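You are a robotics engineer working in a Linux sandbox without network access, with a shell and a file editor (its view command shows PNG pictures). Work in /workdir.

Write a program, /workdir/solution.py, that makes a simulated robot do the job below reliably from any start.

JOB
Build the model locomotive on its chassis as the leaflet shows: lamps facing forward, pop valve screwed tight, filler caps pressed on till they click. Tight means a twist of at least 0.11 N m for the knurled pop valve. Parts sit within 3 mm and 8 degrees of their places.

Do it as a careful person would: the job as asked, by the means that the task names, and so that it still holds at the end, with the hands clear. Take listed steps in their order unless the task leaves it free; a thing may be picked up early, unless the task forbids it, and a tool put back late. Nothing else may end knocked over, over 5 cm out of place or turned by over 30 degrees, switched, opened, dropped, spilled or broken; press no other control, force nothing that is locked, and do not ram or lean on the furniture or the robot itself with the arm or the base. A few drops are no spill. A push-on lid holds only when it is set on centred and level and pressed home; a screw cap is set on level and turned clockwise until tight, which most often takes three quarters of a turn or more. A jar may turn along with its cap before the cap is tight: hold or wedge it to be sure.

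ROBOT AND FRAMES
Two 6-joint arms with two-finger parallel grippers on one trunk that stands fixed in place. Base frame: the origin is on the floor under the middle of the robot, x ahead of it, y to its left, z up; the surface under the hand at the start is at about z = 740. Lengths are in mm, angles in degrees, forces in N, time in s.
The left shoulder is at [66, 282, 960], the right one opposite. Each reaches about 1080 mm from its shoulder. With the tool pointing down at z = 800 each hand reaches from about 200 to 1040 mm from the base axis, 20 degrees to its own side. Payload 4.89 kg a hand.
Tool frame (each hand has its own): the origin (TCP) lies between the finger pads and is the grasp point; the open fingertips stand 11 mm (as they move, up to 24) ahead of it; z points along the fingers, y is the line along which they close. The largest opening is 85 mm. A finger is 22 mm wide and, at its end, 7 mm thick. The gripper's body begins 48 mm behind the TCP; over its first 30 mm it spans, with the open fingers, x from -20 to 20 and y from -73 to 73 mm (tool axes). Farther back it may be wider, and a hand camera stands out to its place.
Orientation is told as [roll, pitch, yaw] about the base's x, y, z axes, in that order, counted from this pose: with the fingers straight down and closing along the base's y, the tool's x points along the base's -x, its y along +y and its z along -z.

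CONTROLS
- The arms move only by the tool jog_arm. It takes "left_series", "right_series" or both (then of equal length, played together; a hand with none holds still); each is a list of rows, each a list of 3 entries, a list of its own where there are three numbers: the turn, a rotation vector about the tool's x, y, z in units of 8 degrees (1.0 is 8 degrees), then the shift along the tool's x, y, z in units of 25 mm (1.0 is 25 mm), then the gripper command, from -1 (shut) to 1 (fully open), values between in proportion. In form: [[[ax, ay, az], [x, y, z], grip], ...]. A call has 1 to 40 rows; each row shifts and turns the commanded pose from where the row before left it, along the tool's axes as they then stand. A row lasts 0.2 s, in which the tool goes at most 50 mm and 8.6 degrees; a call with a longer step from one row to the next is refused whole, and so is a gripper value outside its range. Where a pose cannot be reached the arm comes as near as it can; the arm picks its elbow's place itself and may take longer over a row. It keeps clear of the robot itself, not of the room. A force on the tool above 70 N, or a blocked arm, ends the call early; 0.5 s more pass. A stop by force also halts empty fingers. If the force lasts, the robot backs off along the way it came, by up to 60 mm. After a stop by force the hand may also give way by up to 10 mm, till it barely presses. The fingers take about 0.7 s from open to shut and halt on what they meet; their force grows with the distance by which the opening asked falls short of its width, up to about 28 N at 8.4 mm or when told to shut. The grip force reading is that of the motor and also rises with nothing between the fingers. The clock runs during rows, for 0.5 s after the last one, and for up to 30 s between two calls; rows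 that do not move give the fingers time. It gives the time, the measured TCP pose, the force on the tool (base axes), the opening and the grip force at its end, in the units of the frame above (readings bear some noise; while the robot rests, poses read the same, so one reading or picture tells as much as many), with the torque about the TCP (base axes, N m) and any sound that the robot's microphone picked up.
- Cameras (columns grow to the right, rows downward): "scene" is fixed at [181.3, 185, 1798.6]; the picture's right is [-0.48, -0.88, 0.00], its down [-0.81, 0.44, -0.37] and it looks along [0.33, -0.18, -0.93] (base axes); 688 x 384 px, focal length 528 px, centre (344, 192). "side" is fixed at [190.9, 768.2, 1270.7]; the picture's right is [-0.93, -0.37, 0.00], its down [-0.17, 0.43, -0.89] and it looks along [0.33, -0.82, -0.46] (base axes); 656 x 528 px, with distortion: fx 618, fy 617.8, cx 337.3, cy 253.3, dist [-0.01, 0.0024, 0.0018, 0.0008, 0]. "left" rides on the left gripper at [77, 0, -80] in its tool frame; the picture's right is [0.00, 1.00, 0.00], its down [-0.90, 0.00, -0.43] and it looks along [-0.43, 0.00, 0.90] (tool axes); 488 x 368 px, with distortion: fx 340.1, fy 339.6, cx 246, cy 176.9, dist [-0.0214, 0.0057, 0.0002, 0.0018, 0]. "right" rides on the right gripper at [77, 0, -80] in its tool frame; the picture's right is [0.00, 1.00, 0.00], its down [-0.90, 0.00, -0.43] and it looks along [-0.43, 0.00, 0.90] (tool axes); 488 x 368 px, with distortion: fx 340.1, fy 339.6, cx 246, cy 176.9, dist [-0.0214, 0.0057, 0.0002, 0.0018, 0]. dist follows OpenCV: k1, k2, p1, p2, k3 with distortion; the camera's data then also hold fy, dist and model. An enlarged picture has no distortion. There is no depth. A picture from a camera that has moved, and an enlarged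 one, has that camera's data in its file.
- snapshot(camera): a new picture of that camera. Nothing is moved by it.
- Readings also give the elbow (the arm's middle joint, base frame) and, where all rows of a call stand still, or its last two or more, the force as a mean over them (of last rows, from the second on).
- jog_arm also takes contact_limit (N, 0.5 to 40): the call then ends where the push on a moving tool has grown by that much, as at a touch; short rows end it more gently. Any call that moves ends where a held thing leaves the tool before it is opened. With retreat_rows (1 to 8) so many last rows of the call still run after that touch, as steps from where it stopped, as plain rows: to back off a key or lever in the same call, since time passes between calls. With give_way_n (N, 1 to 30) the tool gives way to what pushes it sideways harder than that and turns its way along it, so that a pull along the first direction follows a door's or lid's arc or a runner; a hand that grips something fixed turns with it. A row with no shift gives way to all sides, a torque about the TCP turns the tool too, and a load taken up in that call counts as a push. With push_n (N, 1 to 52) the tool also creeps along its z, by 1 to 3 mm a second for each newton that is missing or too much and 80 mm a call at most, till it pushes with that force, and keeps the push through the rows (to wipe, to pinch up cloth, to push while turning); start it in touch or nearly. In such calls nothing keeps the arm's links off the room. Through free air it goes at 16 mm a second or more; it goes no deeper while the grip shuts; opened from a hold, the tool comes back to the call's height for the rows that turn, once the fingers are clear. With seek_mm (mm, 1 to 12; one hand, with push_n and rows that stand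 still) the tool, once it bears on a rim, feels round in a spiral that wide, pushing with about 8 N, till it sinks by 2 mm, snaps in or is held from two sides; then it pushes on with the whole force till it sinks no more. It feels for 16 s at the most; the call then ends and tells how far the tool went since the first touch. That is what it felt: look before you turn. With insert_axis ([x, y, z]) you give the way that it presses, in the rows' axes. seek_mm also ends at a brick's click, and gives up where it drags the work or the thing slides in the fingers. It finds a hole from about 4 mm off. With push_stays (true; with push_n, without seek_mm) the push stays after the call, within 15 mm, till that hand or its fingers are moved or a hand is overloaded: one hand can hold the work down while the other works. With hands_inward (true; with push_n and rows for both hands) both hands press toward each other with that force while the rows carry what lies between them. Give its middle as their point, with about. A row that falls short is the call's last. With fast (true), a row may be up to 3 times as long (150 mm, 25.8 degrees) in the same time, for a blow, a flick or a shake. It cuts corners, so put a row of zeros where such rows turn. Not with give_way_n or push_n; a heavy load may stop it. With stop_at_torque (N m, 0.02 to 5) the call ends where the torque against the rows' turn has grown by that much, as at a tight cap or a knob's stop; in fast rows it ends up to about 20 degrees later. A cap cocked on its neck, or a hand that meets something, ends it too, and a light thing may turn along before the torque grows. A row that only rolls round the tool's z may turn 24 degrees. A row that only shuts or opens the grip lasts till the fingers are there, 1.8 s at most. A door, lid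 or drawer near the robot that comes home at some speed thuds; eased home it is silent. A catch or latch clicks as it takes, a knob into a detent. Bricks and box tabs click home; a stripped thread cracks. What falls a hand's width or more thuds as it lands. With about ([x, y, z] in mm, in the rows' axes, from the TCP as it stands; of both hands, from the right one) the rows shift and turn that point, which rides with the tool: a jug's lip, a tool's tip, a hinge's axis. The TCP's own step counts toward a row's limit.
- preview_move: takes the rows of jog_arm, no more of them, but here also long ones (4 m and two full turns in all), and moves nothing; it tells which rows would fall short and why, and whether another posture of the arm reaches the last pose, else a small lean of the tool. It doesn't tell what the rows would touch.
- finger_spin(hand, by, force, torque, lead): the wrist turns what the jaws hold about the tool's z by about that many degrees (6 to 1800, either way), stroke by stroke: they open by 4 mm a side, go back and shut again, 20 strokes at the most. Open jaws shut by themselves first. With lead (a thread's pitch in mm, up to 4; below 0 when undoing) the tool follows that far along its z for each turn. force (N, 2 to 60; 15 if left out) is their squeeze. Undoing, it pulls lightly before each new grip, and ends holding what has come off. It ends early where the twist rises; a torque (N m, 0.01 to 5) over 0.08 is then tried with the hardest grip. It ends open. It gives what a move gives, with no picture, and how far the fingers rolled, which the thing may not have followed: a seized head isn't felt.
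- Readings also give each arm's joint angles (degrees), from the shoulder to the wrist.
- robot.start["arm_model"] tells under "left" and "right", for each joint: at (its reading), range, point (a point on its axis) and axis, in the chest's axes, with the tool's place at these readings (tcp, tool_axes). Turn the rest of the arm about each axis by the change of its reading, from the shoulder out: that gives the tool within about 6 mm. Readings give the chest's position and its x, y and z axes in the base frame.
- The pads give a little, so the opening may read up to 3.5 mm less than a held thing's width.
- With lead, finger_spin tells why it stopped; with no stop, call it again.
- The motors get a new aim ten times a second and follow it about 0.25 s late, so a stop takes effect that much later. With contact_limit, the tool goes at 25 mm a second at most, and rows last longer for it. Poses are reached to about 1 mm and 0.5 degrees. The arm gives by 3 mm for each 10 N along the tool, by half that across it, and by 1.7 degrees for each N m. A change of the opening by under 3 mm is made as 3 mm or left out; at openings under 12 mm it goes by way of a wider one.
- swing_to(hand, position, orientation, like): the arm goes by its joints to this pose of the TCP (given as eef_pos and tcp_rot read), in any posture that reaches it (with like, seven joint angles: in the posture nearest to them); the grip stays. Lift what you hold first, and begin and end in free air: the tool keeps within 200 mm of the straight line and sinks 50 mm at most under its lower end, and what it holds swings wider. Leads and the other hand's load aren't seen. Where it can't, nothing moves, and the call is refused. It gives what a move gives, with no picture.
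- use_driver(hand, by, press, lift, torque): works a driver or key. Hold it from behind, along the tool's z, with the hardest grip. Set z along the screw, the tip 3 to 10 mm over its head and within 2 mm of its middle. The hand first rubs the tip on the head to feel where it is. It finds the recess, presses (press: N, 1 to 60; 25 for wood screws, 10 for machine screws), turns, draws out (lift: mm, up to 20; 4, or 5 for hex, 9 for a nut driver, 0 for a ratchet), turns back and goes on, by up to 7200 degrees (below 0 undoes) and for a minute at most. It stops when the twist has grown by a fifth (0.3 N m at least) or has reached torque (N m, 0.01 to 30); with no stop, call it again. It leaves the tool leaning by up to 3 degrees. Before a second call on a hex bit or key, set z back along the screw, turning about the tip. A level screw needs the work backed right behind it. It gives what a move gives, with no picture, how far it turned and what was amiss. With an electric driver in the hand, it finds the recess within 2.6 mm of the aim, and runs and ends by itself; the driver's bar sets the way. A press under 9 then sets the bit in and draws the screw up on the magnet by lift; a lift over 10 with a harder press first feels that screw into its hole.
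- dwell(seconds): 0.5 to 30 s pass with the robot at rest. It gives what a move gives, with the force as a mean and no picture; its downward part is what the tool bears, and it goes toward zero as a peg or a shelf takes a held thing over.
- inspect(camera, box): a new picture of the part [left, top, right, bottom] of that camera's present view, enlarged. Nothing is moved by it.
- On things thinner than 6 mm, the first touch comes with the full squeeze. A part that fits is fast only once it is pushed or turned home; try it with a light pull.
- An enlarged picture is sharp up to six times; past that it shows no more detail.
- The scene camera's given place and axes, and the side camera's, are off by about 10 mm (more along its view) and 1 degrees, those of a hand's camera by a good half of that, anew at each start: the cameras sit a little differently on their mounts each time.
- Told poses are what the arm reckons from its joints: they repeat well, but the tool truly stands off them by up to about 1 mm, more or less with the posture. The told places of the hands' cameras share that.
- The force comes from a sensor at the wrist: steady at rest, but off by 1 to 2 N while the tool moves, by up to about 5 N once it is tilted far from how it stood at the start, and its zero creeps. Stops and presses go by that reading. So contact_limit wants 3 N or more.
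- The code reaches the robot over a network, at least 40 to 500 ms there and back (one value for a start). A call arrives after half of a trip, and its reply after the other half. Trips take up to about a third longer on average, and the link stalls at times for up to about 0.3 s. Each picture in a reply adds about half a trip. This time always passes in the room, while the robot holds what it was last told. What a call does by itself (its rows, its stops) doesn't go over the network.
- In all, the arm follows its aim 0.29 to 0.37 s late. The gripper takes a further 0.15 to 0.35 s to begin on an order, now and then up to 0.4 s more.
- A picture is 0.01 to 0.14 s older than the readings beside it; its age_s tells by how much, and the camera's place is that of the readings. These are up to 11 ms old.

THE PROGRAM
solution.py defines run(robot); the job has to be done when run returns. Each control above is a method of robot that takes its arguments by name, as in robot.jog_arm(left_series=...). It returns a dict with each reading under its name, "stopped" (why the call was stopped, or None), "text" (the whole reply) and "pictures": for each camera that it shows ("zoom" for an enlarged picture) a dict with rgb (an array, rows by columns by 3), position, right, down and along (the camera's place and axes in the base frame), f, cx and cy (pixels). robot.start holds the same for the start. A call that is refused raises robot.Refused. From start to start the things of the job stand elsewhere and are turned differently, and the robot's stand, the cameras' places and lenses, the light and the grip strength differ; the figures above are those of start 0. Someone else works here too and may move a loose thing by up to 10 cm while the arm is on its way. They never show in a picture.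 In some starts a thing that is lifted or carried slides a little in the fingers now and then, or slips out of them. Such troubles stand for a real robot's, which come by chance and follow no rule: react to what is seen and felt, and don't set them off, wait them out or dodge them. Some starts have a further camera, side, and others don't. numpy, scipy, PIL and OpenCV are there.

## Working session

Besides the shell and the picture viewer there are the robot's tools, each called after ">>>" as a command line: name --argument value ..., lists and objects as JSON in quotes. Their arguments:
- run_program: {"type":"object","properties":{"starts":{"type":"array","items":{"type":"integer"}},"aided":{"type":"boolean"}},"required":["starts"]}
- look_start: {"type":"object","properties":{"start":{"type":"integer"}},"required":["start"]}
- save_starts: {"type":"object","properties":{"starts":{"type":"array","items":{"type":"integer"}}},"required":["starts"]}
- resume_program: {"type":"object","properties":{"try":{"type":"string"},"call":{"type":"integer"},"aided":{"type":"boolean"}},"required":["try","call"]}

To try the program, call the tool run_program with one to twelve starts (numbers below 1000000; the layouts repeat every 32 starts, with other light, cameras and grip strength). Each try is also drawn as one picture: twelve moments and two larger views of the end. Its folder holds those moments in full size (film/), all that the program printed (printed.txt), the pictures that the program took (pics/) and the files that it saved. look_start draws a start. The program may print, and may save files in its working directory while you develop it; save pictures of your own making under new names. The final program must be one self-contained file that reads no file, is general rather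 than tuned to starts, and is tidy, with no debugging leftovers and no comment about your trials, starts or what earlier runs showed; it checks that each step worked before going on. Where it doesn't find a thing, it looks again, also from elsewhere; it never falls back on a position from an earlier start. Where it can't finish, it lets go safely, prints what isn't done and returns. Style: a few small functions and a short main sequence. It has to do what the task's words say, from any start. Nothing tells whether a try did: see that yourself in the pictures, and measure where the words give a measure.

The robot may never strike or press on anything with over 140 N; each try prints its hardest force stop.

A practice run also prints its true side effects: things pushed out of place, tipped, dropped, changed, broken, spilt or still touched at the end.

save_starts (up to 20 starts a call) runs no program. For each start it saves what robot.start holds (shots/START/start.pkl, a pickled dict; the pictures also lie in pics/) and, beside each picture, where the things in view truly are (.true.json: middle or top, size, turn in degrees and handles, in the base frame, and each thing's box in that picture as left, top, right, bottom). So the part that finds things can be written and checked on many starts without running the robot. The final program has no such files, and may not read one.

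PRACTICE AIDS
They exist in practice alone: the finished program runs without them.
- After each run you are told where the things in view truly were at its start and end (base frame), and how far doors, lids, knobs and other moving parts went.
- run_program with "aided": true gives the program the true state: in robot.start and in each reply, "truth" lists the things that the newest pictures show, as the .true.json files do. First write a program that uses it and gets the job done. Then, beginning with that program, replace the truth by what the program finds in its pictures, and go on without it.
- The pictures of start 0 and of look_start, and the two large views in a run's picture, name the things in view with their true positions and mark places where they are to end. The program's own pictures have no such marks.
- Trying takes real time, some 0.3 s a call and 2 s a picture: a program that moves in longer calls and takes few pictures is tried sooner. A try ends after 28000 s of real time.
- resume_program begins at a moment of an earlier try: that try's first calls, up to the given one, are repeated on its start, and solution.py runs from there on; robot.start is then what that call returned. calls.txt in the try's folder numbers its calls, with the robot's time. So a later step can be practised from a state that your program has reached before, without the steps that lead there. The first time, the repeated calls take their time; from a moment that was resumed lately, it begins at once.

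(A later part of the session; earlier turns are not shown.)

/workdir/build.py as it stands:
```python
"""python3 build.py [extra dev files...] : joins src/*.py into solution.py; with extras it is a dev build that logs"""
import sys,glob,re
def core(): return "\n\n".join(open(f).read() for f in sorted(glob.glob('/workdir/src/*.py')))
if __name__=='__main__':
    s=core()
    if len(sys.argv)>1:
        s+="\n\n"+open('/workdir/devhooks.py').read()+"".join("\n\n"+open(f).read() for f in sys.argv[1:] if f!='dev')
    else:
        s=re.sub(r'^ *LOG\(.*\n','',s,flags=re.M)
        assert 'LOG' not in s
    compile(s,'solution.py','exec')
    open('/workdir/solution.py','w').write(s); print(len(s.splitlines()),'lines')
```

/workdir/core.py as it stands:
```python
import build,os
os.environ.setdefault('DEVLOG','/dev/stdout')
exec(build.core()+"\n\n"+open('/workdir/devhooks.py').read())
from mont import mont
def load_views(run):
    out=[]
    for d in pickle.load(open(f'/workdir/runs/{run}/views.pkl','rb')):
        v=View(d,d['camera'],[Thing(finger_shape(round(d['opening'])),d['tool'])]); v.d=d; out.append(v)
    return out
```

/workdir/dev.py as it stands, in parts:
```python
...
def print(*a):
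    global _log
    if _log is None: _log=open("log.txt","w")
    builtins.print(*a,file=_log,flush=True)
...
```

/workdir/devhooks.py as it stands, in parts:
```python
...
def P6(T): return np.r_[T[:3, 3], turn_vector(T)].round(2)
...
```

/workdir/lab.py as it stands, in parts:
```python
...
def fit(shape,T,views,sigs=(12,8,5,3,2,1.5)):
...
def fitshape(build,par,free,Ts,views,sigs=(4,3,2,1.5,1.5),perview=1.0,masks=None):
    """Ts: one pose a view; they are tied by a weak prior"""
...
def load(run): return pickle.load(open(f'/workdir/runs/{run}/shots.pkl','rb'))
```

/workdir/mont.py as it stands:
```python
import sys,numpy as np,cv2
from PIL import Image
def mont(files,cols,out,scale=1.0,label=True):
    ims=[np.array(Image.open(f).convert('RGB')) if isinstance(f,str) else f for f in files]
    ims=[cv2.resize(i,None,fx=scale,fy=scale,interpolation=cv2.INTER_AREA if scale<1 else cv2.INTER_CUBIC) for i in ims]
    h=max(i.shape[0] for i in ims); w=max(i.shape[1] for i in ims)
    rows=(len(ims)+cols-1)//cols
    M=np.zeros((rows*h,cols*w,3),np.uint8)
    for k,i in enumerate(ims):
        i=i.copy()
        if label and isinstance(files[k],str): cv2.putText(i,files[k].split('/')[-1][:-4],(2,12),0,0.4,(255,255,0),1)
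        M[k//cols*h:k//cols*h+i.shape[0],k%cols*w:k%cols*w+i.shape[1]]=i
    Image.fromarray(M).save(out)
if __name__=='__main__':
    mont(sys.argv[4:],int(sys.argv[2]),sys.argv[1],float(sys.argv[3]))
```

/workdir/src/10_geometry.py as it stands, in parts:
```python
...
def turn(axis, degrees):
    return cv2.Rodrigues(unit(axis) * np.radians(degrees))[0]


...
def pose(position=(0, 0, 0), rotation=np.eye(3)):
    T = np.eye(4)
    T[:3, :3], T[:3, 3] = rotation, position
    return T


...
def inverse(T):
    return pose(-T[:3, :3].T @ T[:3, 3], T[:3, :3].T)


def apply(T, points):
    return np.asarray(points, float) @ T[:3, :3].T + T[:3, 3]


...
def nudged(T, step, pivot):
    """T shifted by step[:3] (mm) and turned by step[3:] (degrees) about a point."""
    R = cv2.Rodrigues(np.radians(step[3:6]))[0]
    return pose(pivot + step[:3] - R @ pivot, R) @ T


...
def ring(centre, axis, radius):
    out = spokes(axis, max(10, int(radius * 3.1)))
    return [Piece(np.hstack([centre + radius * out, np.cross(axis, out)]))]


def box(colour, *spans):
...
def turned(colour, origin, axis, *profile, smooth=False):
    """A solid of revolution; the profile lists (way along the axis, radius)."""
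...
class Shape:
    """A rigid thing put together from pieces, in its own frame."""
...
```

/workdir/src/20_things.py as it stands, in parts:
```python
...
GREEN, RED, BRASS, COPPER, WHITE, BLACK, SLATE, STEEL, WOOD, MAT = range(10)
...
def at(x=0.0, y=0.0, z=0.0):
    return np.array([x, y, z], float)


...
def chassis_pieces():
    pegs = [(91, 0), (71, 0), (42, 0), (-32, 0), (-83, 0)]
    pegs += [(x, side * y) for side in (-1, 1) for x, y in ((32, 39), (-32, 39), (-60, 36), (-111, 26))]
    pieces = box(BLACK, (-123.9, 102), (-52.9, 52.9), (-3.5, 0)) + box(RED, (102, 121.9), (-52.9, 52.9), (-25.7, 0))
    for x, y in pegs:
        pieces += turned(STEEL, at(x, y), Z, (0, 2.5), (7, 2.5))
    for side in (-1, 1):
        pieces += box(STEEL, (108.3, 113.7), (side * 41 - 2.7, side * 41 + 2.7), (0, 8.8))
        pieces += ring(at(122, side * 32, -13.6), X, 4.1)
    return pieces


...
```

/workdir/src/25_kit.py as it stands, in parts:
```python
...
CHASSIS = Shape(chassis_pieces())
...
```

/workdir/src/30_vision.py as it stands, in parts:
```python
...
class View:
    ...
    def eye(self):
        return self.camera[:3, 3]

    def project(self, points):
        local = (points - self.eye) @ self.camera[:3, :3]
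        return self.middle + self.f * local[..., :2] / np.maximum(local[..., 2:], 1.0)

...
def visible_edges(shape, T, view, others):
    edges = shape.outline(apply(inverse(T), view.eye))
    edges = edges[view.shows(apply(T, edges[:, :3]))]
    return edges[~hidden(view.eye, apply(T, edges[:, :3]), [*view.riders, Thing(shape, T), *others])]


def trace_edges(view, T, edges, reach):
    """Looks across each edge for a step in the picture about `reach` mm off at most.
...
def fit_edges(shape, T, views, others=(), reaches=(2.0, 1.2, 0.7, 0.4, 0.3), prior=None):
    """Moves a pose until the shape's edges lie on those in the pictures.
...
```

```bash
cd /workdir; ./L | grep -v " plan "
```

```text
[ 15 33 #20] calibration right [ 1.49 -0.49 -3.56 0.56 0.11 -0.14 -1.28 1.5 1.03 0.11] 0.36
[ 31 71 #40] calibration left [-3.71 1.18 1.75 0.24 -0.04 -0.58 -0.41 -1.58 -1.22 0.02] 0.47
[ 31 71 #40] frame [478.72 -28.5 822.03 0. 0. -89.89]
[ 31 71 #40] ===== side tank
[ 35 78 #46] examined side tank [312.71 277.7 751.13 0.09 -0.09 -67.26] moved [-1.68 0.39 2.13 0.12 -0.03 -0.26] support ((0.80), 496) views [12, 13]
[ 48 106 #55] gripped side tank opening 24.0 of 23.6 miss [ 0.04 0.31 0.1 -0.12 -0.33 -0.36] F [0.1 0.3 0.4]
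[ 49 106 #56] in hand [-0.67 -0.19 0.27 0.03 0.04 0.16] ((0.91), 184) view 14
[ 50 107 #57] lifted F [-0.4 0.2 -1. ]
[ 56 116 #61] over off seat [-0.06 -0.3 11.2 -0.3 0.23 -0.21] F [-0.2 0.1 -0.7] Tq [0.0, -0.01, 0.02] op 24.0
[ 56 116 #62] in hand [-0.59 -0.19 0.14 -0.12 -0.14 0.06] ((0.87), 184) view 15
[ 58 118 #63] < jog_arm {'contact_limit': 4} {'stopped': "stopped in row 7 (right hand): the force on the tool changed by as much as was asked; the commanded pose now lies on the row's line, as far along as the tool got", 'stopped in row 7 
[ 58 118 #63] touch off seat [-0.24 -0.04 0.93 -0.2 0.13 -0.21] F [0.1 0.1 1. ] Tq [-0.01, 0.03, 0.0] op 24.0
[ 60 120 #64] push 6 off seat [-0.24 -0.09 0.93 -0.1 0.13 -0.21] F [-0.6 -0.3 5.6] Tq [-0.07, 0.13, 0.01] op 24.0
[ 62 123 #65] push 12 off seat [-0.14 -0.19 0.93 -0.1 0.13 -0.21] F [-2.4 -1.3 12.3] Tq [-0.07, 0.18, -0.01] op 24.0
[ 65 125 #66] push 25 off seat [ 0.41 -0.6 -2.07 -0.3 0.03 -0.21] F [-4.5 -2.6 21.7] Tq [-0.1, 0.19, -0.03] op 24.0
[ 65 125 #67] in hand [-0.17 -0.23 -2.78 -0.43 -0.06 -0.06] ((0.85), 180) view 16
[ 71 139 #77] examined side tank [517.8 -27.58 822.73 -0.35 0.19 -90.01] moved [-0.84 0.08 0.71 -0.34 -0.1 -0.13] support ((0.88), 433) views [17, 18]
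[ 71 139 #77] SEATED side tank [-0.84 0.08 0.71 -0.34 -0.1 -0.13]
[ 71 139 #77] ===== side tank
[ 79 162 #86] examined side tank [325.43 128.74 750.85 0.17 0.09 -89.85] moved [-1.74 -1.57 1.85 0.05 0.17 0.15] support ((0.90), 497) views [19, 20]
[ 85 184 #93] gripped side tank opening 24.0 of 23.6 miss [ 0.33 -0.58 0.09 -0.35 -0.03 0.05] F [-0.2 0.5 0.4]
[ 86 184 #94] in hand [-0.64 0.32 -0.22 0.34 0.28 -0.02] ((0.90), 168) view 21
[ 87 186 #95] lifted F [-0.6 0.1 -1.8]
[ 92 198 #99] over off seat [ 0.18 0.09 10.82 0.4 0.04 0.19] F [ 0.4 0.6 -1.1] Tq [-0.1, 0.06, 0.03] op 24.0
[ 93 198 #100] in hand [-0.57 0.25 -0.19 0.19 0.18 0.01] ((0.83), 173) view 22
[ 94 200 #101] < jog_arm {'contact_limit': 4} {'stopped': "stopped in row 7 (left hand): the force on the tool changed by as much as was asked; the commanded pose now lies on the row's line, as far along as the tool got", 'stopped in row 7 
[ 94 200 #101] touch off seat [ 0.06 0.77 0.71 0.1 0.03 -0.21] F [-0.7 0.7 1.1] Tq [-0.1, -0.1, 0.04] op 24.0
[ 96 202 #102] push 6 off seat [ 0.06 0.77 0.71 0.1 0.03 -0.21] F [-0.9 1. 3.5] Tq [-0.09, -0.07, 0.04] op 24.0
[ 98 204 #103] push 12 off seat [ 0.06 0.77 0.71 0.1 0.03 -0.21] F [-1.9 2.2 10.5] Tq [-0.03, 0.01, 0.02] op 24.0
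[ 100 207 #104] push 25 off seat [ 0.56 1.02 -1.27 0.2 -0.17 -0.21] F [-4.2 1.4 21.8] Tq [-0.09, 0.03, 0.02] op 24.0
[ 101 207 #105] in hand [-0.32 0.28 -2.38 0.19 -0.1 0.07] ((0.81), 168) view 23
[ 106 220 #115] examined side tank [440.25 -29.1 822.85 0.12 0.14 -90.2 ] moved [ 0.53 0.53 0.82 -0.01 0.16 -0.31] support ((0.80), 460) views [24, 25]
[ 106 220 #115] SEATED side tank [ 0.53 0.53 0.82 -0.01 0.16 -0.31]
[ 106 220 #115] ===== filler cap
[ 110 229 #121] examined filler cap [394.68 132.2 751.27 -0.58 -0.02 -1.13] moved [-0.32 1.2 2.27 -0.58 -0.02 -1.13] support ((0.69), 154) views [26, 27]
[ 117 245 #127] gripped filler cap opening 16.1 of 16.0 miss [-0.2 -0.39 -0. -0.45 0.04 -0.07] F [ 0.3 0.5 -0.1]
[ 117 245 #128] in hand [-2.05 0.23 1.15 -0.3 -0.38 -8.17] ((0.84), 66) view 28
[ 118 248 #129] lifted F [ 0.5 0.4 -0.5]
[ 126 261 #134] over off seat [-0.07 0.04 8.94 0.14 -0.14 -0.29] F [ 0.2 0.4 -0.4] Tq [-0.07, 0.03, 0.02] op 16.1
[ 127 261 #135] in hand [-2.29 0.53 1.58 -0.16 -0.5 4.02] ((0.82), 67) view 29
[ 129 264 #136] < jog_arm {'contact_limit': 4} {'stopped': "stopped in row 7 (left hand): the force on the tool changed by as much as was asked; the commanded pose now lies on the row's line, as far along as the tool got", 'stopped in row 7
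[ 129 264 #136] touch off seat [-0.38 -0.05 1.86 -0.36 -0.14 0.21] F [ 0.4 -0.1 1.6] Tq [0.0, 0.04, 0.02] op 16.1
[ 131 266 #137] push 6 off seat [ 0.38 0.55 1.65 -0.16 0.36 0.32] F [-0.5 0.8 6.6] Tq [0.06, 0.05, 0.03] op 16.1
[ 134 268 #138] push 12 off seat [ 0.52 0.65 1.25 -0.16 0.26 0.22] F [-2.3 2.8 13.2] Tq [0.0, 0.1, 0.02] op 16.1
[ 136 271 #139] push 25 off seat [ 0.66 1.17 -3.54 0.24 0.16 0.22] F [-2.1 1.8 23.7] Tq [0.0, 0.04, 0.0] op 16.1
[ 137 271 #140] in hand [ 4.42 -1.09 -4.52 -3.14 -5.71 -8.99] ((0.45), 66) view 30
[ 143 283 #150] examined filler cap [518.36 -28.81 854.67 0.1 0.02 -90.33] moved [ 1.28 0.37 2.14 0.39 0.17 -0.32] support ((0.89), 158) views [31, 32]
[ 143 283 #150] SEATED filler cap [ 1.28 0.37 2.14 0.39 0.17 -0.32]
[ 143 283 #150] ===== filler cap
[ 147 293 #156] examined filler cap [443.33 147.12 751.47 -0.37 0.06 -2.89] moved [ 0.13 1.12 2.47 -0.37 0.06 -2.89] support ((0.79), 156) views [33, 34]
[ 156 315 #163] gripped filler cap opening 15.6 of 16.0 miss [-0.15 0. -0.11 0.1 0.03 -0.07] F [-0.2 -0.5 -0.1]
[ 157 315 #164] in hand [ 9.37 1.71 0.58 2.53 -29.69 9.83] ((0.20), 67) view 35
[ 158 316 #165] lifted F [ 0.6 0.7 -0.2]
[ 165 328 #169] over off seat [-0.26 0.34 8.92 0.11 0.3 -0.2 ] F [-0.4 0.5 -0.9] Tq [-0.09, -0.06, 0.02] op 15.6
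[ 165 328 #170] in hand [-2.37 0.37 2.16 -0.49 -0.53 2.6 ] ((0.81), 68) view 36
[ 166 330 #171] < jog_arm {'contact_limit': 4} {'stopped': "stopped in row 4 (left hand): the force on the tool changed by as much as was asked; the commanded pose now lies on the row's line, as far along as the tool got", 'stopped in row 4
[ 166 330 #171] touch off seat [-0.25 0.54 5.63 0.11 0.3 -0.1 ] F [-0.4 0.8 0.2] Tq [-0.11, -0.07, 0.02] op 15.6
[ 169 332 #172] push 6 off seat [-0.39 0.44 2.03 0.11 0.2 -0.1 ] F [-1. 1. 5.2] Tq [-0.01, -0.07, 0.02] op 15.6
[ 171 335 #173] push 12 off seat [-0.34 0.44 1.63 0.11 0.1 -0.1 ] F [-2.1 2.1 11.7] Tq [0.03, -0.02, 0.02] op 15.6
[ 174 337 #174] < jog_arm {'push_n': 25, 'insert_axis': [-0.00, -0.00, 0.99]} {'heard': 'snap'} | heard: snap
[ 174 337 #174] push 25 off seat [ 0.32 0.39 -3.67 0.21 0. -0.2 ] F [-1.6 5.3 24.6] Tq [0.05, 0.31, -0.03] op 15.6
[ 175 337 #175] in hand [ 6.68 -0.48 -1.1 -3.39 -19.15 7.03] ((0.56), 71) view 37
[ 180 349 #185] examined filler cap [440.67 -29.55 853.2 0.71 -1.16 -90.21] moved [ 0.36 0.42 0.55 1.2 -0.45 -0.02] support ((0.73), 154) views [38, 39]
[ 180 349 #185] SEATED filler cap [ 0.36 0.42 0.55 1.2 -0.45 -0.02]
[ 180 349 #185] ===== boiler
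[ 184 358 #191] examined boiler [559.95 257.33 751.23 0.19 0.43 34.96] moved [-0.1 1.69 2.23 0.31 0.35 -0.04] support ((0.71), 1234) views [40, 41]
[ 188 368 #197] gripped boiler opening 48.0 of 47.8 miss [-0.51 -0.2 0.03 0.11 0.15 -0.04] F [-0.7 0.2 0.4]
[ 189 368 #198] in hand [-0.94 0.36 0.09 0.31 -0.4 0.26] ((0.76), 590) view 42
[ 190 370 #199] lifted F [ 0.5 0.5 -5.3]
[ 193 376 #201] < jog_arm {} {'stopped': 'stopped in row 22 (left hand): the held thing left the tool; the commanded pose is now the measured one', 'stopped in row 22 (left hand)': 'the held thing left the tool; the commanded pose is now th
[ 193 376 #201] SETBACK Setback('stopped in row 22 (left hand): the held thing left the tool; the commanded pose is now the measured one')
[ 193 376 #201] Traceback (most recent call last):
 File "solution.py", line 1176, in run
 try: mount(bench,step,[p for p in bench.loose if p.shape is step.kind][0])
 ~~~~~^^^^^^^^^^^^^^^^^^^^^^^^^^^^^^^^^^^^^^^^^^^^^^^^^^^^^^^^^^^^^^^^
 File "solution.py", line 1154, in mount
 above=way_out(bench,hand,tool(0),end[:3,2],k.depth+8); travel(bench,hand,shifted(above,6*end[:3,2])); hand.slide(above,3); hand.slide(tool(k.depth+3),5,contact_limit=5); state(hand,end,'over'); inhand(bench,hand)
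 ~~~~~~^^^^^^^^^^^^^^^^^^^^^^^^^^^^^^^^^^^^^^^
 File "solution.py", line 846, in travel
 follow(hand, route)
 ~~~~~~^^^^^^^^^^^^^
 File "solution.py", line 838, in follow
 raise Setback(stopped or "the arm fell short")
<run_path>.Setback: stopped in row 22 (left hand): the held thing left the tool; the commanded pose is now the measured one
```

```bash
cd /workdir; export OMP_NUM_THREADS=1; python3 - <<'EOF'
from core import *
V=load_views('012_start14')
mont([V[i].rgb for i in (14,15,17,18,28,29,31,32,35,38,41,42)],4,'v/a.png')
EOF
```

```text
(no output)
```

View /workdir/v/a.png

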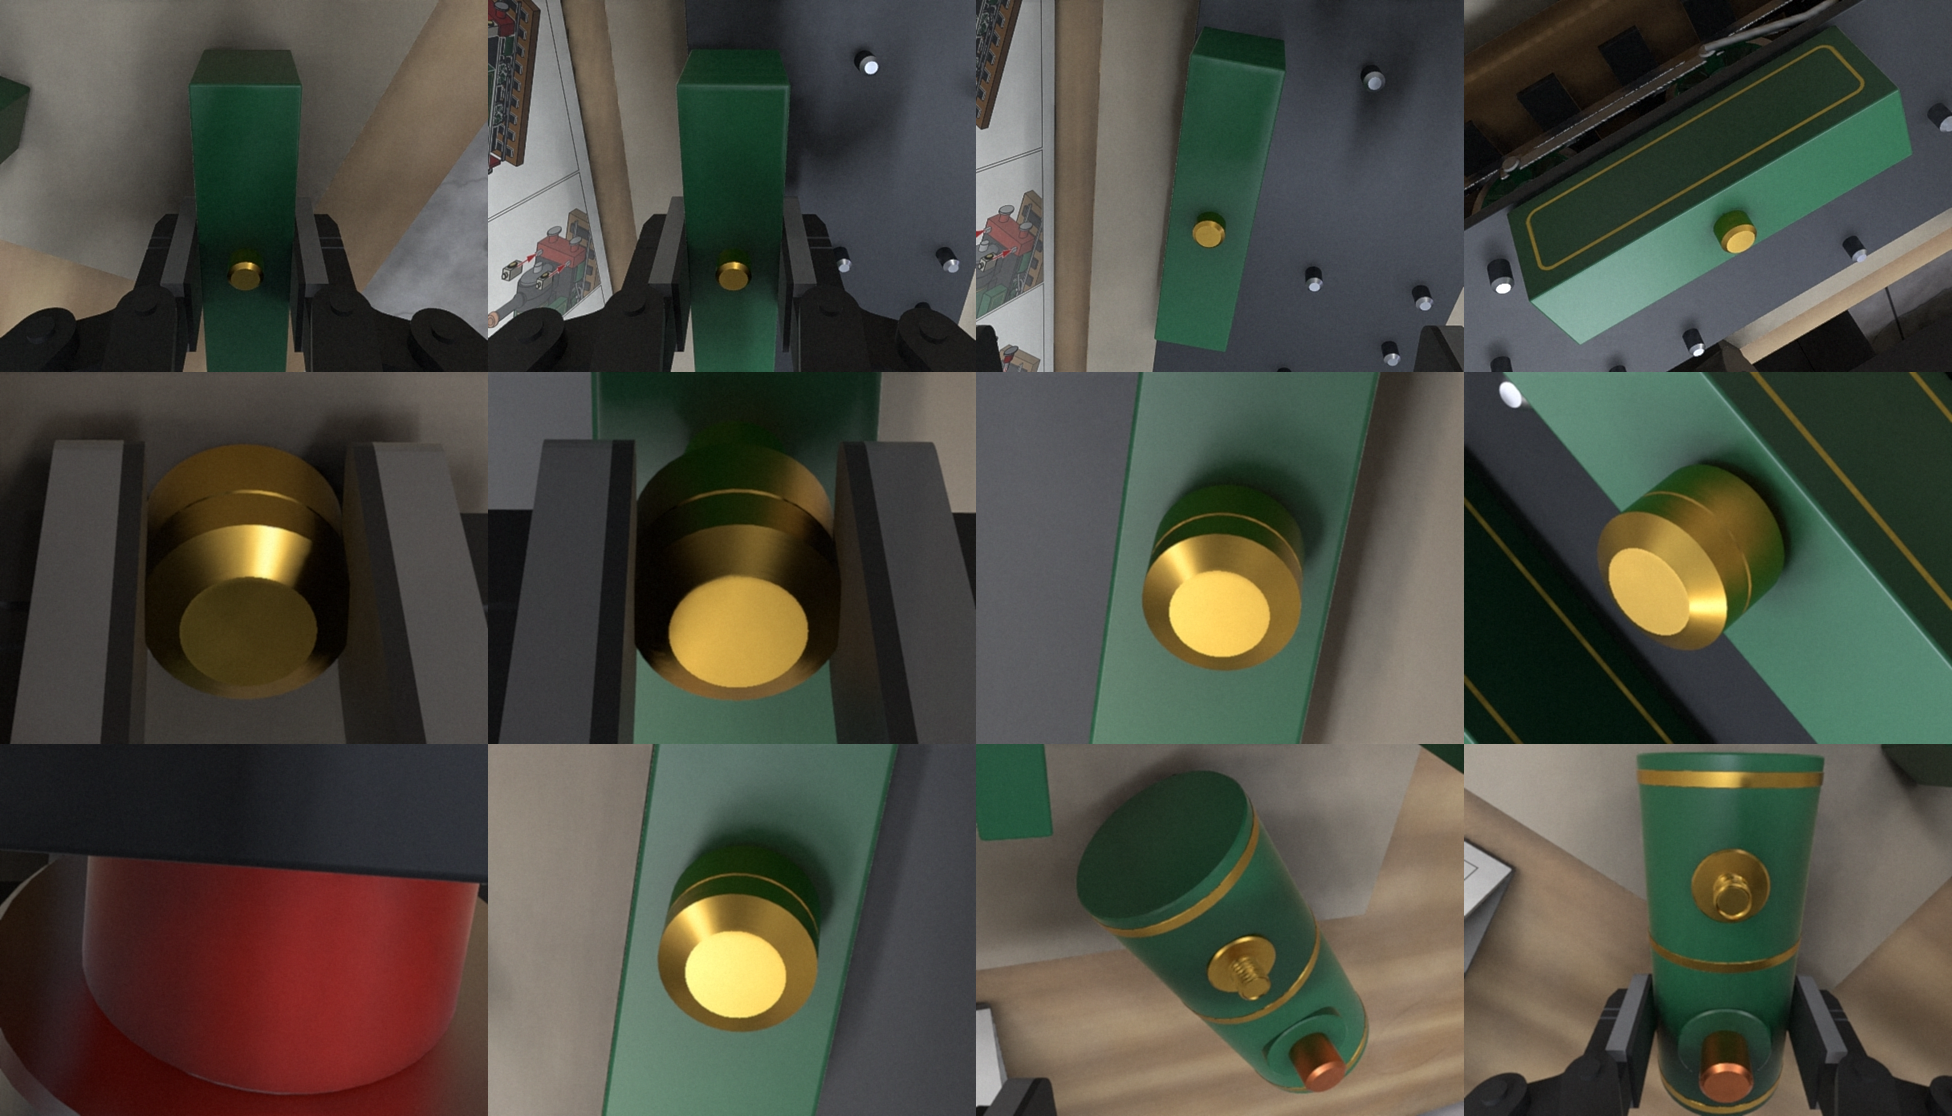

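```bash
cd /workdir; export OMP_NUM_THREADS=1; cat > t7.py <<'EOF'
import lab
from lab import *
import core
S=load('005_start14')
FIX={'right':nudged(np.eye(4),np.array([2.24,-0.99,-3.0,0.5,-0.056,-0.1]),np.zeros(3)),'left':nudged(np.eye(4),np.array([-3.77,-0.05,1.8,-0.05,0,-0.24]),np.zeros(3))}
def tones(v,mode):
    x=v.rgb.astype(np.float32)
    v.img=cv2.GaussianBlur({'log':np.log(x+25),'lin':x/90,'sqrt':np.sqrt(x+10)/5}[mode],(0,0),0.8)
def ch(front=121.9,rear=-123.9,w=52.9,ph=7,pr=2.5,beam=102,ih=8.8,iw=2.7,th=3.5,tr=1.5,tz=8):
    pegs = [(91, 0), (71, 0), (42, 0), (-32, 0), (-83, 0)]+[(x, s * y) for s in (-1, 1) for x, y in ((32, 39), (-32, 39), (-60, 36), (-111, 26))]
    p = box(0, (rear, beam), (-w, w), (-th, 0)) + box(1, (beam, front), (-w, w), (-25.7, 0))
    for x, y in pegs: p += turned(0, np.array([x,y,0.]), Z, (0, pr), (ph, pr),(tz,tr))
    for s in (-1, 1): p += box(0, (111-iw, 111+iw), (s * 41 - iw, s * 41 + iw), (0, ih))
    return p
import inspect
F=pose([478.7,-28.4,821.8],turn(Z,-90))
VV=[]
for run in ('008_start14','012_start14'):
  for d in pickle.load(open(f'/workdir/runs/{run}/views.pkl','rb'))[:12]:
    c=d['camera']; VV.append(V(dict(rgb=d['rgb'],f=d['f'],cx=d['cx'],cy=d['cy'],position=c[:3,3],right=c[:3,0],down=c[:3,1],along=c[:3,2]),FIX[d['side']]))
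for mode in ('log','sqrt','lin'):
    vs=VV[::2]
    for v in vs: tones(v,mode)
    par={k:v.default for k,v in inspect.signature(ch).parameters.items()}
    Ts=[fit(Shape(ch()),F,[v],(5,3,2)) for v in vs]
    print(mode); par,Ts=fitshape(ch,par,list(par),Ts,vs,sigs=(2,1.5,1.2,1.2),perview=0.1)
    print(np.array([core.P6(inverse(F)@T) for T in Ts]).mean(0),np.array([core.P6(inverse(F)@T) for T in Ts]).std(0))
EOF
python3 t7.py
```

```text
log
front=122.09 rear=-123.80 w=52.86 ph=6.23 pr=2.41 beam=102.30 ih=8.57 iw=2.62 th=3.62 tr=2.27 tz=7.57 rms 0.32
[ 0.75 -0.15 -0.62 -0.11  0.11 -0.08] [0.87 0.33 0.31 0.1  0.07 0.14]
sqrt
front=122.08 rear=-123.82 w=52.87 ph=6.31 pr=2.38 beam=102.32 ih=8.65 iw=2.62 th=3.50 tr=2.06 tz=7.97 rms 0.32
[ 0.71 -0.18 -0.58 -0.1   0.1  -0.08] [0.9  0.33 0.37 0.09 0.06 0.14]
lin
front=122.07 rear=-123.86 w=52.88 ph=6.43 pr=2.33 beam=102.37 ih=8.73 iw=2.61 th=3.25 tr=1.91 tz=8.17 rms 0.32
[ 0.68 -0.2  -0.57 -0.09  0.09 -0.07] [0.92 0.33 0.39 0.08 0.06 0.14]
```

```bash
cd /workdir; export OMP_NUM_THREADS=1; python3 - <<'EOF'
p='src/20_things.py'; s=open(p).read()
s=s.replace("box(BLACK, (-123.9, 102), (-52.9, 52.9), (-3.5, 0)) + box(RED, (102, 121.9), (-52.9, 52.9), (-25.7, 0))","box(BLACK, (-123.9, 102.1), (-52.9, 52.9), (-3.5, 0)) + box(RED, (102.1, 121.9), (-52.9, 52.9), (-25.7, 0))")
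s=s.replace("turned(STEEL, at(x, y), Z, (0, 2.5), (7, 2.5))","turned(STEEL, at(x, y), Z, (0, 2.4), (7, 2.4), (8, 1.9), smooth=True) + ring(at(x, y, 8), Z, 1.9)")
open(p,'w').write(s)
EOF
cat > t4.py <<'EOF'
from core import *
F=pose([478.7,-28.4,821.8],turn(Z,-90))
allv={'right':[], 'left':[]}
for run in ('008_start14','009_start14','010_start14','012_start14'):
    for v in load_views(run)[:12]:
        T=fit_edges(CHASSIS,F,[v],reaches=(6,6,4,2.5,1.5,1,.6,.5))
        e=visible_edges(CHASSIS,T,v,[]); tr=trace_edges(v,T,e,.5)
        allv[v.d['side']].append((v,e[:,:3],*tr[:3]))
names='fix6 | chassis xyz yaw | scale% f% px py k1'
print(names)
for side,alltr in allv.items():
  for free in ([0,0,0,0,0],[1,0,0,0,0],[0,1,0,0,0],[1,1,1,1,1]):
   for traced in [alltr]+([alltr[i:i+6] for i in range(0,24,6)] if sum(free)<2 and not free[1] else []):
    def misses(x):
        T = nudged(F, np.r_[x[6:9], 0, 0, x[9]], F[:3, 3]); found=[]; e=x[10:]*free
        for view, points, steps, normals, trust in traced:
            undone = view.camera @ inverse(nudged(pose(), x[:6], O)) @ inverse(view.camera)
            u=view.project(apply(undone @ T, points*(1+e[0]/100)))-view.middle
            u=u*(1+e[1]/100+e[4]/100*np.sum(u**2,1,keepdims=True)/view.f**2)+view.middle+e[2:4]
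            found.append(trust * np.sum((u - steps) * normals, 1))
        return np.concatenate(found+[x[10:]*0.01])
    x=least_squares(misses,np.zeros(15),loss='soft_l1',f_scale=.5).x
    print(side,len(traced),x,np.median(np.abs(misses(x))).round(3))
EOF
python3 t4.py
```

```text
fix6 | chassis xyz yaw | scale% f% px py k1
right 24 [ 1.86 -0.95 -2.91  0.53  0.04  0.02 -0.15  0.31 -0.27 -0.06  0.    0.    0.    0.    0.  ] 0.403
right 6 [ 1.93 -1.38 -2.93  0.45  0.03 -0.1  -0.15  0.37 -0.23  0.05  0.    0.    0.    0.    0.  ] 0.344
right 6 [ 1.63 -0.76 -2.97  0.55  0.07  0.07 -0.24  0.24 -0.27 -0.1   0.    0.    0.    0.    0.  ] 0.384
right 6 [ 2.14 -0.79 -2.79  0.55 -0.02  0.06 -0.1   0.31 -0.38 -0.11  0.    0.    0.    0.    0.  ] 0.411
right 6 [ 1.71 -0.93 -3.02  0.53  0.08  0.03 -0.12  0.27 -0.16 -0.07  0.    0.    0.    0.    0.  ] 0.377
right 24 [ 1.87 -0.96 -3.15  0.52  0.04  0.02 -0.15  0.31 -0.27 -0.06  0.1   0.    0.    0.    0.  ] 0.401
right 6 [ 1.94 -1.39 -3.18  0.45  0.03 -0.1  -0.15  0.38 -0.22  0.06  0.1   0.    0.    0.    0.  ] 0.344
right 6 [ 1.66 -0.79 -3.48  0.55  0.07  0.06 -0.23  0.24 -0.26 -0.09  0.2   0.    0.    0.    0.  ] 0.372
right 6 [ 2.13 -0.78 -2.39  0.56 -0.02  0.06 -0.11  0.31 -0.39 -0.11 -0.16  0.    0.    0.    0.  ] 0.412
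right 6 [ 1.74 -0.95 -3.71  0.52  0.07  0.03 -0.1   0.27 -0.14 -0.07  0.28  0.    0.    0.    0.  ] 0.366
right 24 [ 1.86 -0.95 -2.92  0.53  0.04  0.02 -0.15  0.31 -0.27 -0.06  0.    0.01  0.    0.    0.  ] 0.402
right 24 [ 1.33 -0.47 -3.71  0.42 -0.09  0.06 -0.01  0.3  -0.42 -0.09  0.32 -0.11 -2.05  1.54  0.96] 0.398
left 24 [-3.66  0.39  2.03  0.08 -0.03 -0.48 -0.28 -1.63 -0.96  0.04  0.    0.    0.    0.    0.  ] 0.544
left 6 [-4.31 -0.45  2.75 -0.02  0.08 -0.42 -0.23 -1.68 -1.69 -0.01  0.    0.    0.    0.    0.  ] 0.412
left 6 [-4.08  0.57  1.59  0.06  0.05 -0.5  -0.44 -1.62 -0.27  0.08  0.    0.    0.    0.    0.  ] 0.528
left 6 [-4.51  1.19  1.71  0.2   0.15 -0.61 -0.49 -1.58 -0.68  0.19  0.    0.    0.    0.    0.  ] 0.528
left 6 [-3.7   1.19  1.77  0.23 -0.03 -0.43 -0.38 -1.6  -0.73 -0.01  0.    0.    0.    0.    0.  ] 0.535
left 24 [-3.64  0.4   3.37  0.08 -0.02 -0.48 -0.29 -1.63 -0.95  0.04 -0.55  0.    0.    0.    0.  ] 0.532
left 6 [-4.43 -0.53  4.08 -0.04  0.11 -0.45 -0.22 -1.66 -1.73  0.02 -0.52  0.    0.    0.    0.  ] 0.391
left 6 [-4.    0.58  2.82  0.06  0.04 -0.48 -0.45 -1.62 -0.27  0.06 -0.49  0.    0.    0.    0.  ] 0.518
left 6 [-4.37  1.2   3.46  0.2   0.13 -0.59 -0.51 -1.59 -0.67  0.17 -0.71  0.    0.    0.    0.  ] 0.526
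left 6 [-3.56  1.19  3.39  0.23 -0.04 -0.41 -0.39 -1.62 -0.74 -0.03 -0.65  0.    0.    0.    0.  ] 0.522
left 24 [-3.63  0.42  3.17  0.08 -0.03 -0.48 -0.3  -1.64 -0.81  0.04  0.   -0.56  0.    0.    0.  ] 0.515
left 24 [-4.16 -0.25  3.1   0.15 -0.07 -0.45 -0.31 -1.63 -0.78  0.02  0.02 -0.49 -1.24 -1.69  0.07] 0.48
```

```bash
cd /workdir; ls; wc -l src/*.py; cat src/00_head.py src/10_geometry.py
```

```text
L
__pycache__
build.py
core.py
dev.py
devhooks.py
exp1.py
exp2.py
lab.py
m2.py
m3.py
m4.py
m5.py
m_ch.py
mock.py
mont.py
pics
runs
shots
solution.py
src
start0
t1.py
t2.py
t3.py
t4.py
t5.py
t6.py
t7.py
tri.py
v
    8 src/00_head.py
  210 src/10_geometry.py
  113 src/20_things.py
   56 src/25_kit.py
  113 src/30_vision.py
   89 src/40_kinematics.py
   89 src/50_hand.py
  163 src/60_moving.py
   58 src/70_looking.py
  119 src/80_gripping.py
   24 src/85_handling.py
 1042 total
from dataclasses import dataclass, field
from functools import lru_cache

import cv2
import numpy as np
from scipy.optimize import least_squares
from scipy.spatial import ConvexHull, cKDTree
from scipy.spatial.transform import Rotation
# ---------------------------------------------------------------- poses

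X, Y, Z = np.eye(3)
DOWN = np.diag([-1.0, 1.0, -1.0])       # tool axes with the fingers straight down


def unit(v):
    v = np.asarray(v, float)
    return v / np.maximum(np.linalg.norm(v, axis=-1, keepdims=True), 1e-12)


def turn(axis, degrees):
    return cv2.Rodrigues(unit(axis) * np.radians(degrees))[0]


def turn_vector(rotation):
    """Rotation vector in degrees."""
    return Rotation.from_matrix(rotation[:3, :3]).as_rotvec(degrees=True)


def pose(position=(0, 0, 0), rotation=np.eye(3)):
    T = np.eye(4)
    T[:3, :3], T[:3, 3] = rotation, position
    return T


def poses(positions, rotations):
    T = np.tile(np.eye(4), (len(rotations), 1, 1))
    T[:, :3, :3], T[:, :3, 3] = rotations, positions
    return T


def inverse(T):
    return pose(-T[:3, :3].T @ T[:3, 3], T[:3, :3].T)


def apply(T, points):
    return np.asarray(points, float) @ T[:3, :3].T + T[:3, 3]


def shifted(T, offset):
    return pose(T[:3, 3] + offset, T[:3, :3])


def advanced(T, way):
    """T moved along its own z."""
    return shifted(T, way * T[:3, 2])


def nudged(T, step, pivot):
    """T shifted by step[:3] (mm) and turned by step[3:] (degrees) about a point."""
    R = cv2.Rodrigues(np.radians(step[3:6]))[0]
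    return pose(pivot + step[:3] - R @ pivot, R) @ T


def angle_between(a, b):
    return np.degrees(np.arccos(np.clip(np.sum(unit(a) * unit(b), -1), -1, 1)))


def aligning(a, b):
    """The least rotation that takes direction a to direction b."""
    axis = np.cross(a, b)
    if np.linalg.norm(axis) < 1e-9:
        axis = np.cross(a, X if abs(unit(a)[0]) < 0.9 else Y)
    return turn(axis, angle_between(a, b))


def spaced(low, high, step, least=1):
    """Middles of equal intervals of about the given length."""
    count = max(least, int(abs(high - low) / step + 0.37))
    return low + (np.arange(count) + 0.5) * (high - low) / count


def grid(*values):
    return np.stack(np.meshgrid(*values, indexing="ij"), -1).reshape(-1, len(values))


# ---------------------------------------------------------------- shapes

@dataclass
class Piece:
    """A convex solid, or a mere marking if it has no planes."""
    edges: np.ndarray                   # point, tangent
    planes: np.ndarray = None           # normal, offset
    skin: np.ndarray = None             # point, normal
    colour: int = 0
    cone: np.ndarray = None             # both ends of the axis, both radii


def line(a, b, step=2.0):
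    a, b = np.array(a, float), np.array(b, float)
    points = a + np.outer(spaced(0, 1, step / np.linalg.norm(b - a), 2), b - a)
    return np.hstack([points, np.tile(unit(b - a), (len(points), 1))])


def spokes(axis, count):
    angles = (np.arange(count) + 0.5) * 2 * np.pi / count
    u = np.roll(axis, 1)
    return np.outer(np.cos(angles), u) + np.outer(np.sin(angles), np.cross(axis, u))


def ring(centre, axis, radius):
    out = spokes(axis, max(10, int(radius * 3.1)))
    return [Piece(np.hstack([centre + radius * out, np.cross(axis, out)]))]


def box(colour, *spans):
    low, high = np.array(spans, float).T
    edges, skin = [], []
    step = max(2.5, (high - low).max() / 60)
    for k in range(3):
        for a in grid(*[spans[i] if i != k else [low[k]] for i in range(3)]):
            edges.append(line(a, a + (high - low) * np.eye(3)[k]))
        for side, sign in ((low, -1), (high, 1)):
            face = grid(*[spaced(*spans[i], step) if i != k else [side[k]] for i in range(3)])
            skin.append(np.hstack([face, np.tile(sign * np.eye(3)[k], (len(face), 1))]))
    planes = np.vstack([np.c_[np.eye(3), high], np.c_[-np.eye(3), -low]])
    return [Piece(np.vstack(edges), planes, np.vstack(skin), colour)]


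def turned(colour, origin, axis, *profile, smooth=False):
    """A solid of revolution; the profile lists (way along the axis, radius)."""
    pieces = []
    for (s0, r0), (s1, r1) in zip(profile, profile[1:]):
        if s0 == s1:
            continue
        a, b = origin + s0 * axis, origin + s1 * axis
        slope = (r0 - r1) / (s1 - s0)
        out = spokes(axis, 16)
        normals = unit(out + slope * axis)
        planes = np.vstack([np.c_[normals, np.sum(normals * (a + 0.98 * r0 * out), 1)],
                            np.r_[axis, axis @ b], np.r_[-axis, -axis @ a]])
        skin = []
        for t in spaced(0, 1, 2.5 / np.hypot(s1 - s0, r1 - r0)):
            r = r0 + t * (r1 - r0)
            out = spokes(axis, max(6, int(r * 2.51)))
            skin.append(np.c_[a + t * (b - a) + r * out, unit(out + slope * axis)])
        for end, radius, sign in ((a, r0, -1), (b, r1, 1)):
            for r in spaced(0, radius, 2.5):
                out = spokes(axis, max(3, int(r * 2.51)))
                skin.append(np.c_[end + r * out, np.tile(sign * axis, (len(out), 1))])
        rims = [ring(a, axis, r0)[0].edges, ring(b, axis, r1)[0].edges]
        edges = np.zeros((0, 6)) if smooth else np.vstack(rims)
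        pieces.append(Piece(edges, planes, np.vstack(skin), colour, np.r_[a, b, r0, r1]))
    return pieces


class Shape:
    """A rigid thing put together from pieces, in its own frame."""

    def __init__(self, pieces):
        solids = [p for p in pieces if p.planes is not None]
        self.planes = np.vstack([p.planes for p in solids])
        self.first_plane = np.cumsum([0] + [len(p.planes) for p in solids])[:-1]
        self.cones = [p.cone for p in solids if p.cone is not None]
        edges = np.vstack([p.edges for p in pieces])
        edges = edges[np.sort(np.unique(edges.round(5), axis=0, return_index=True)[1])]
        self.edges = edges[self.distance(edges[:, :3]) > -0.1]
        skin = np.vstack([np.c_[p.skin, np.full(len(p.skin), p.colour)] for p in solids])
        self.skin = skin[self.distance(skin[:, :3] + 0.3 * skin[:, 3:6]) > 0]
        self.cloud = np.vstack([self.skin[:, :3], self.edges[:, :3]])
        self.centre, self.half = (self.cloud.min(0) + self.cloud.max(0)) / 2, np.ptp(self.cloud, axis=0) / 2
        self.radius = np.linalg.norm(self.cloud - self.centre, axis=1).max()
        self.hull = self.cloud[ConvexHull(self.cloud).vertices]

    def distance(self, points):
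        """Distance from the surface, never too large; negative inside."""
        return np.min([(planes[:, :3] @ points.T - planes[:, 3:]).max(0)
                       for planes in np.split(self.planes, self.first_plane[1:])], axis=0)

    def hides(self, eye, points, slack=0.6):
        """Which points the shape hides from the eye."""
        rays = points - eye
        length = np.linalg.norm(rays, axis=1, keepdims=True)
        rate = (rays / length) @ self.planes[:, :3].T
        rate[np.abs(rate) < 1e-9] = 1e-9
        reach = (self.planes[:, 3] - 0.03 - self.planes[:, :3] @ eye) / rate
        enter = np.maximum.reduceat(np.where(rate < 0, reach, 0), self.first_plane, axis=1)
        leave = np.minimum.reduceat(np.where(rate > 0, reach, 1e9), self.first_plane, axis=1)
        return np.any((enter < leave) & (enter < length - slack), axis=1)

    def outline(self, eye):
        """Points and tangents of all edges, the rounded contours among them, as seen from the eye."""
        found = [self.edges]
        for cone in self.cones:
            a, b, (r0, r1) = cone[:3], cone[3:6], cone[6:]
            length = np.linalg.norm(b - a)
            axis = (b - a) / length
            along = (eye - a) @ axis
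            across = eye - a - along * axis
            cos = (r0 + (r1 - r0) * along / length) / max(np.linalg.norm(across), 1e-6)
            if abs(cos) < 1:
                u = unit(across)
                for sign in (-1, 1):
                    out = cos * u + sign * np.sqrt(1 - cos ** 2) * np.cross(axis, u)
                    found.append(line(a + r0 * out, b + r1 * out, 1.5))
        return np.vstack(found)


@dataclass(eq=False)
class Thing:
    shape: Shape
    pose: np.ndarray

    @property
    def centre(self):
        return apply(self.pose, self.shape.centre)

    def distance(self, points):
        return self.shape.distance(apply(inverse(self.pose), points))
```

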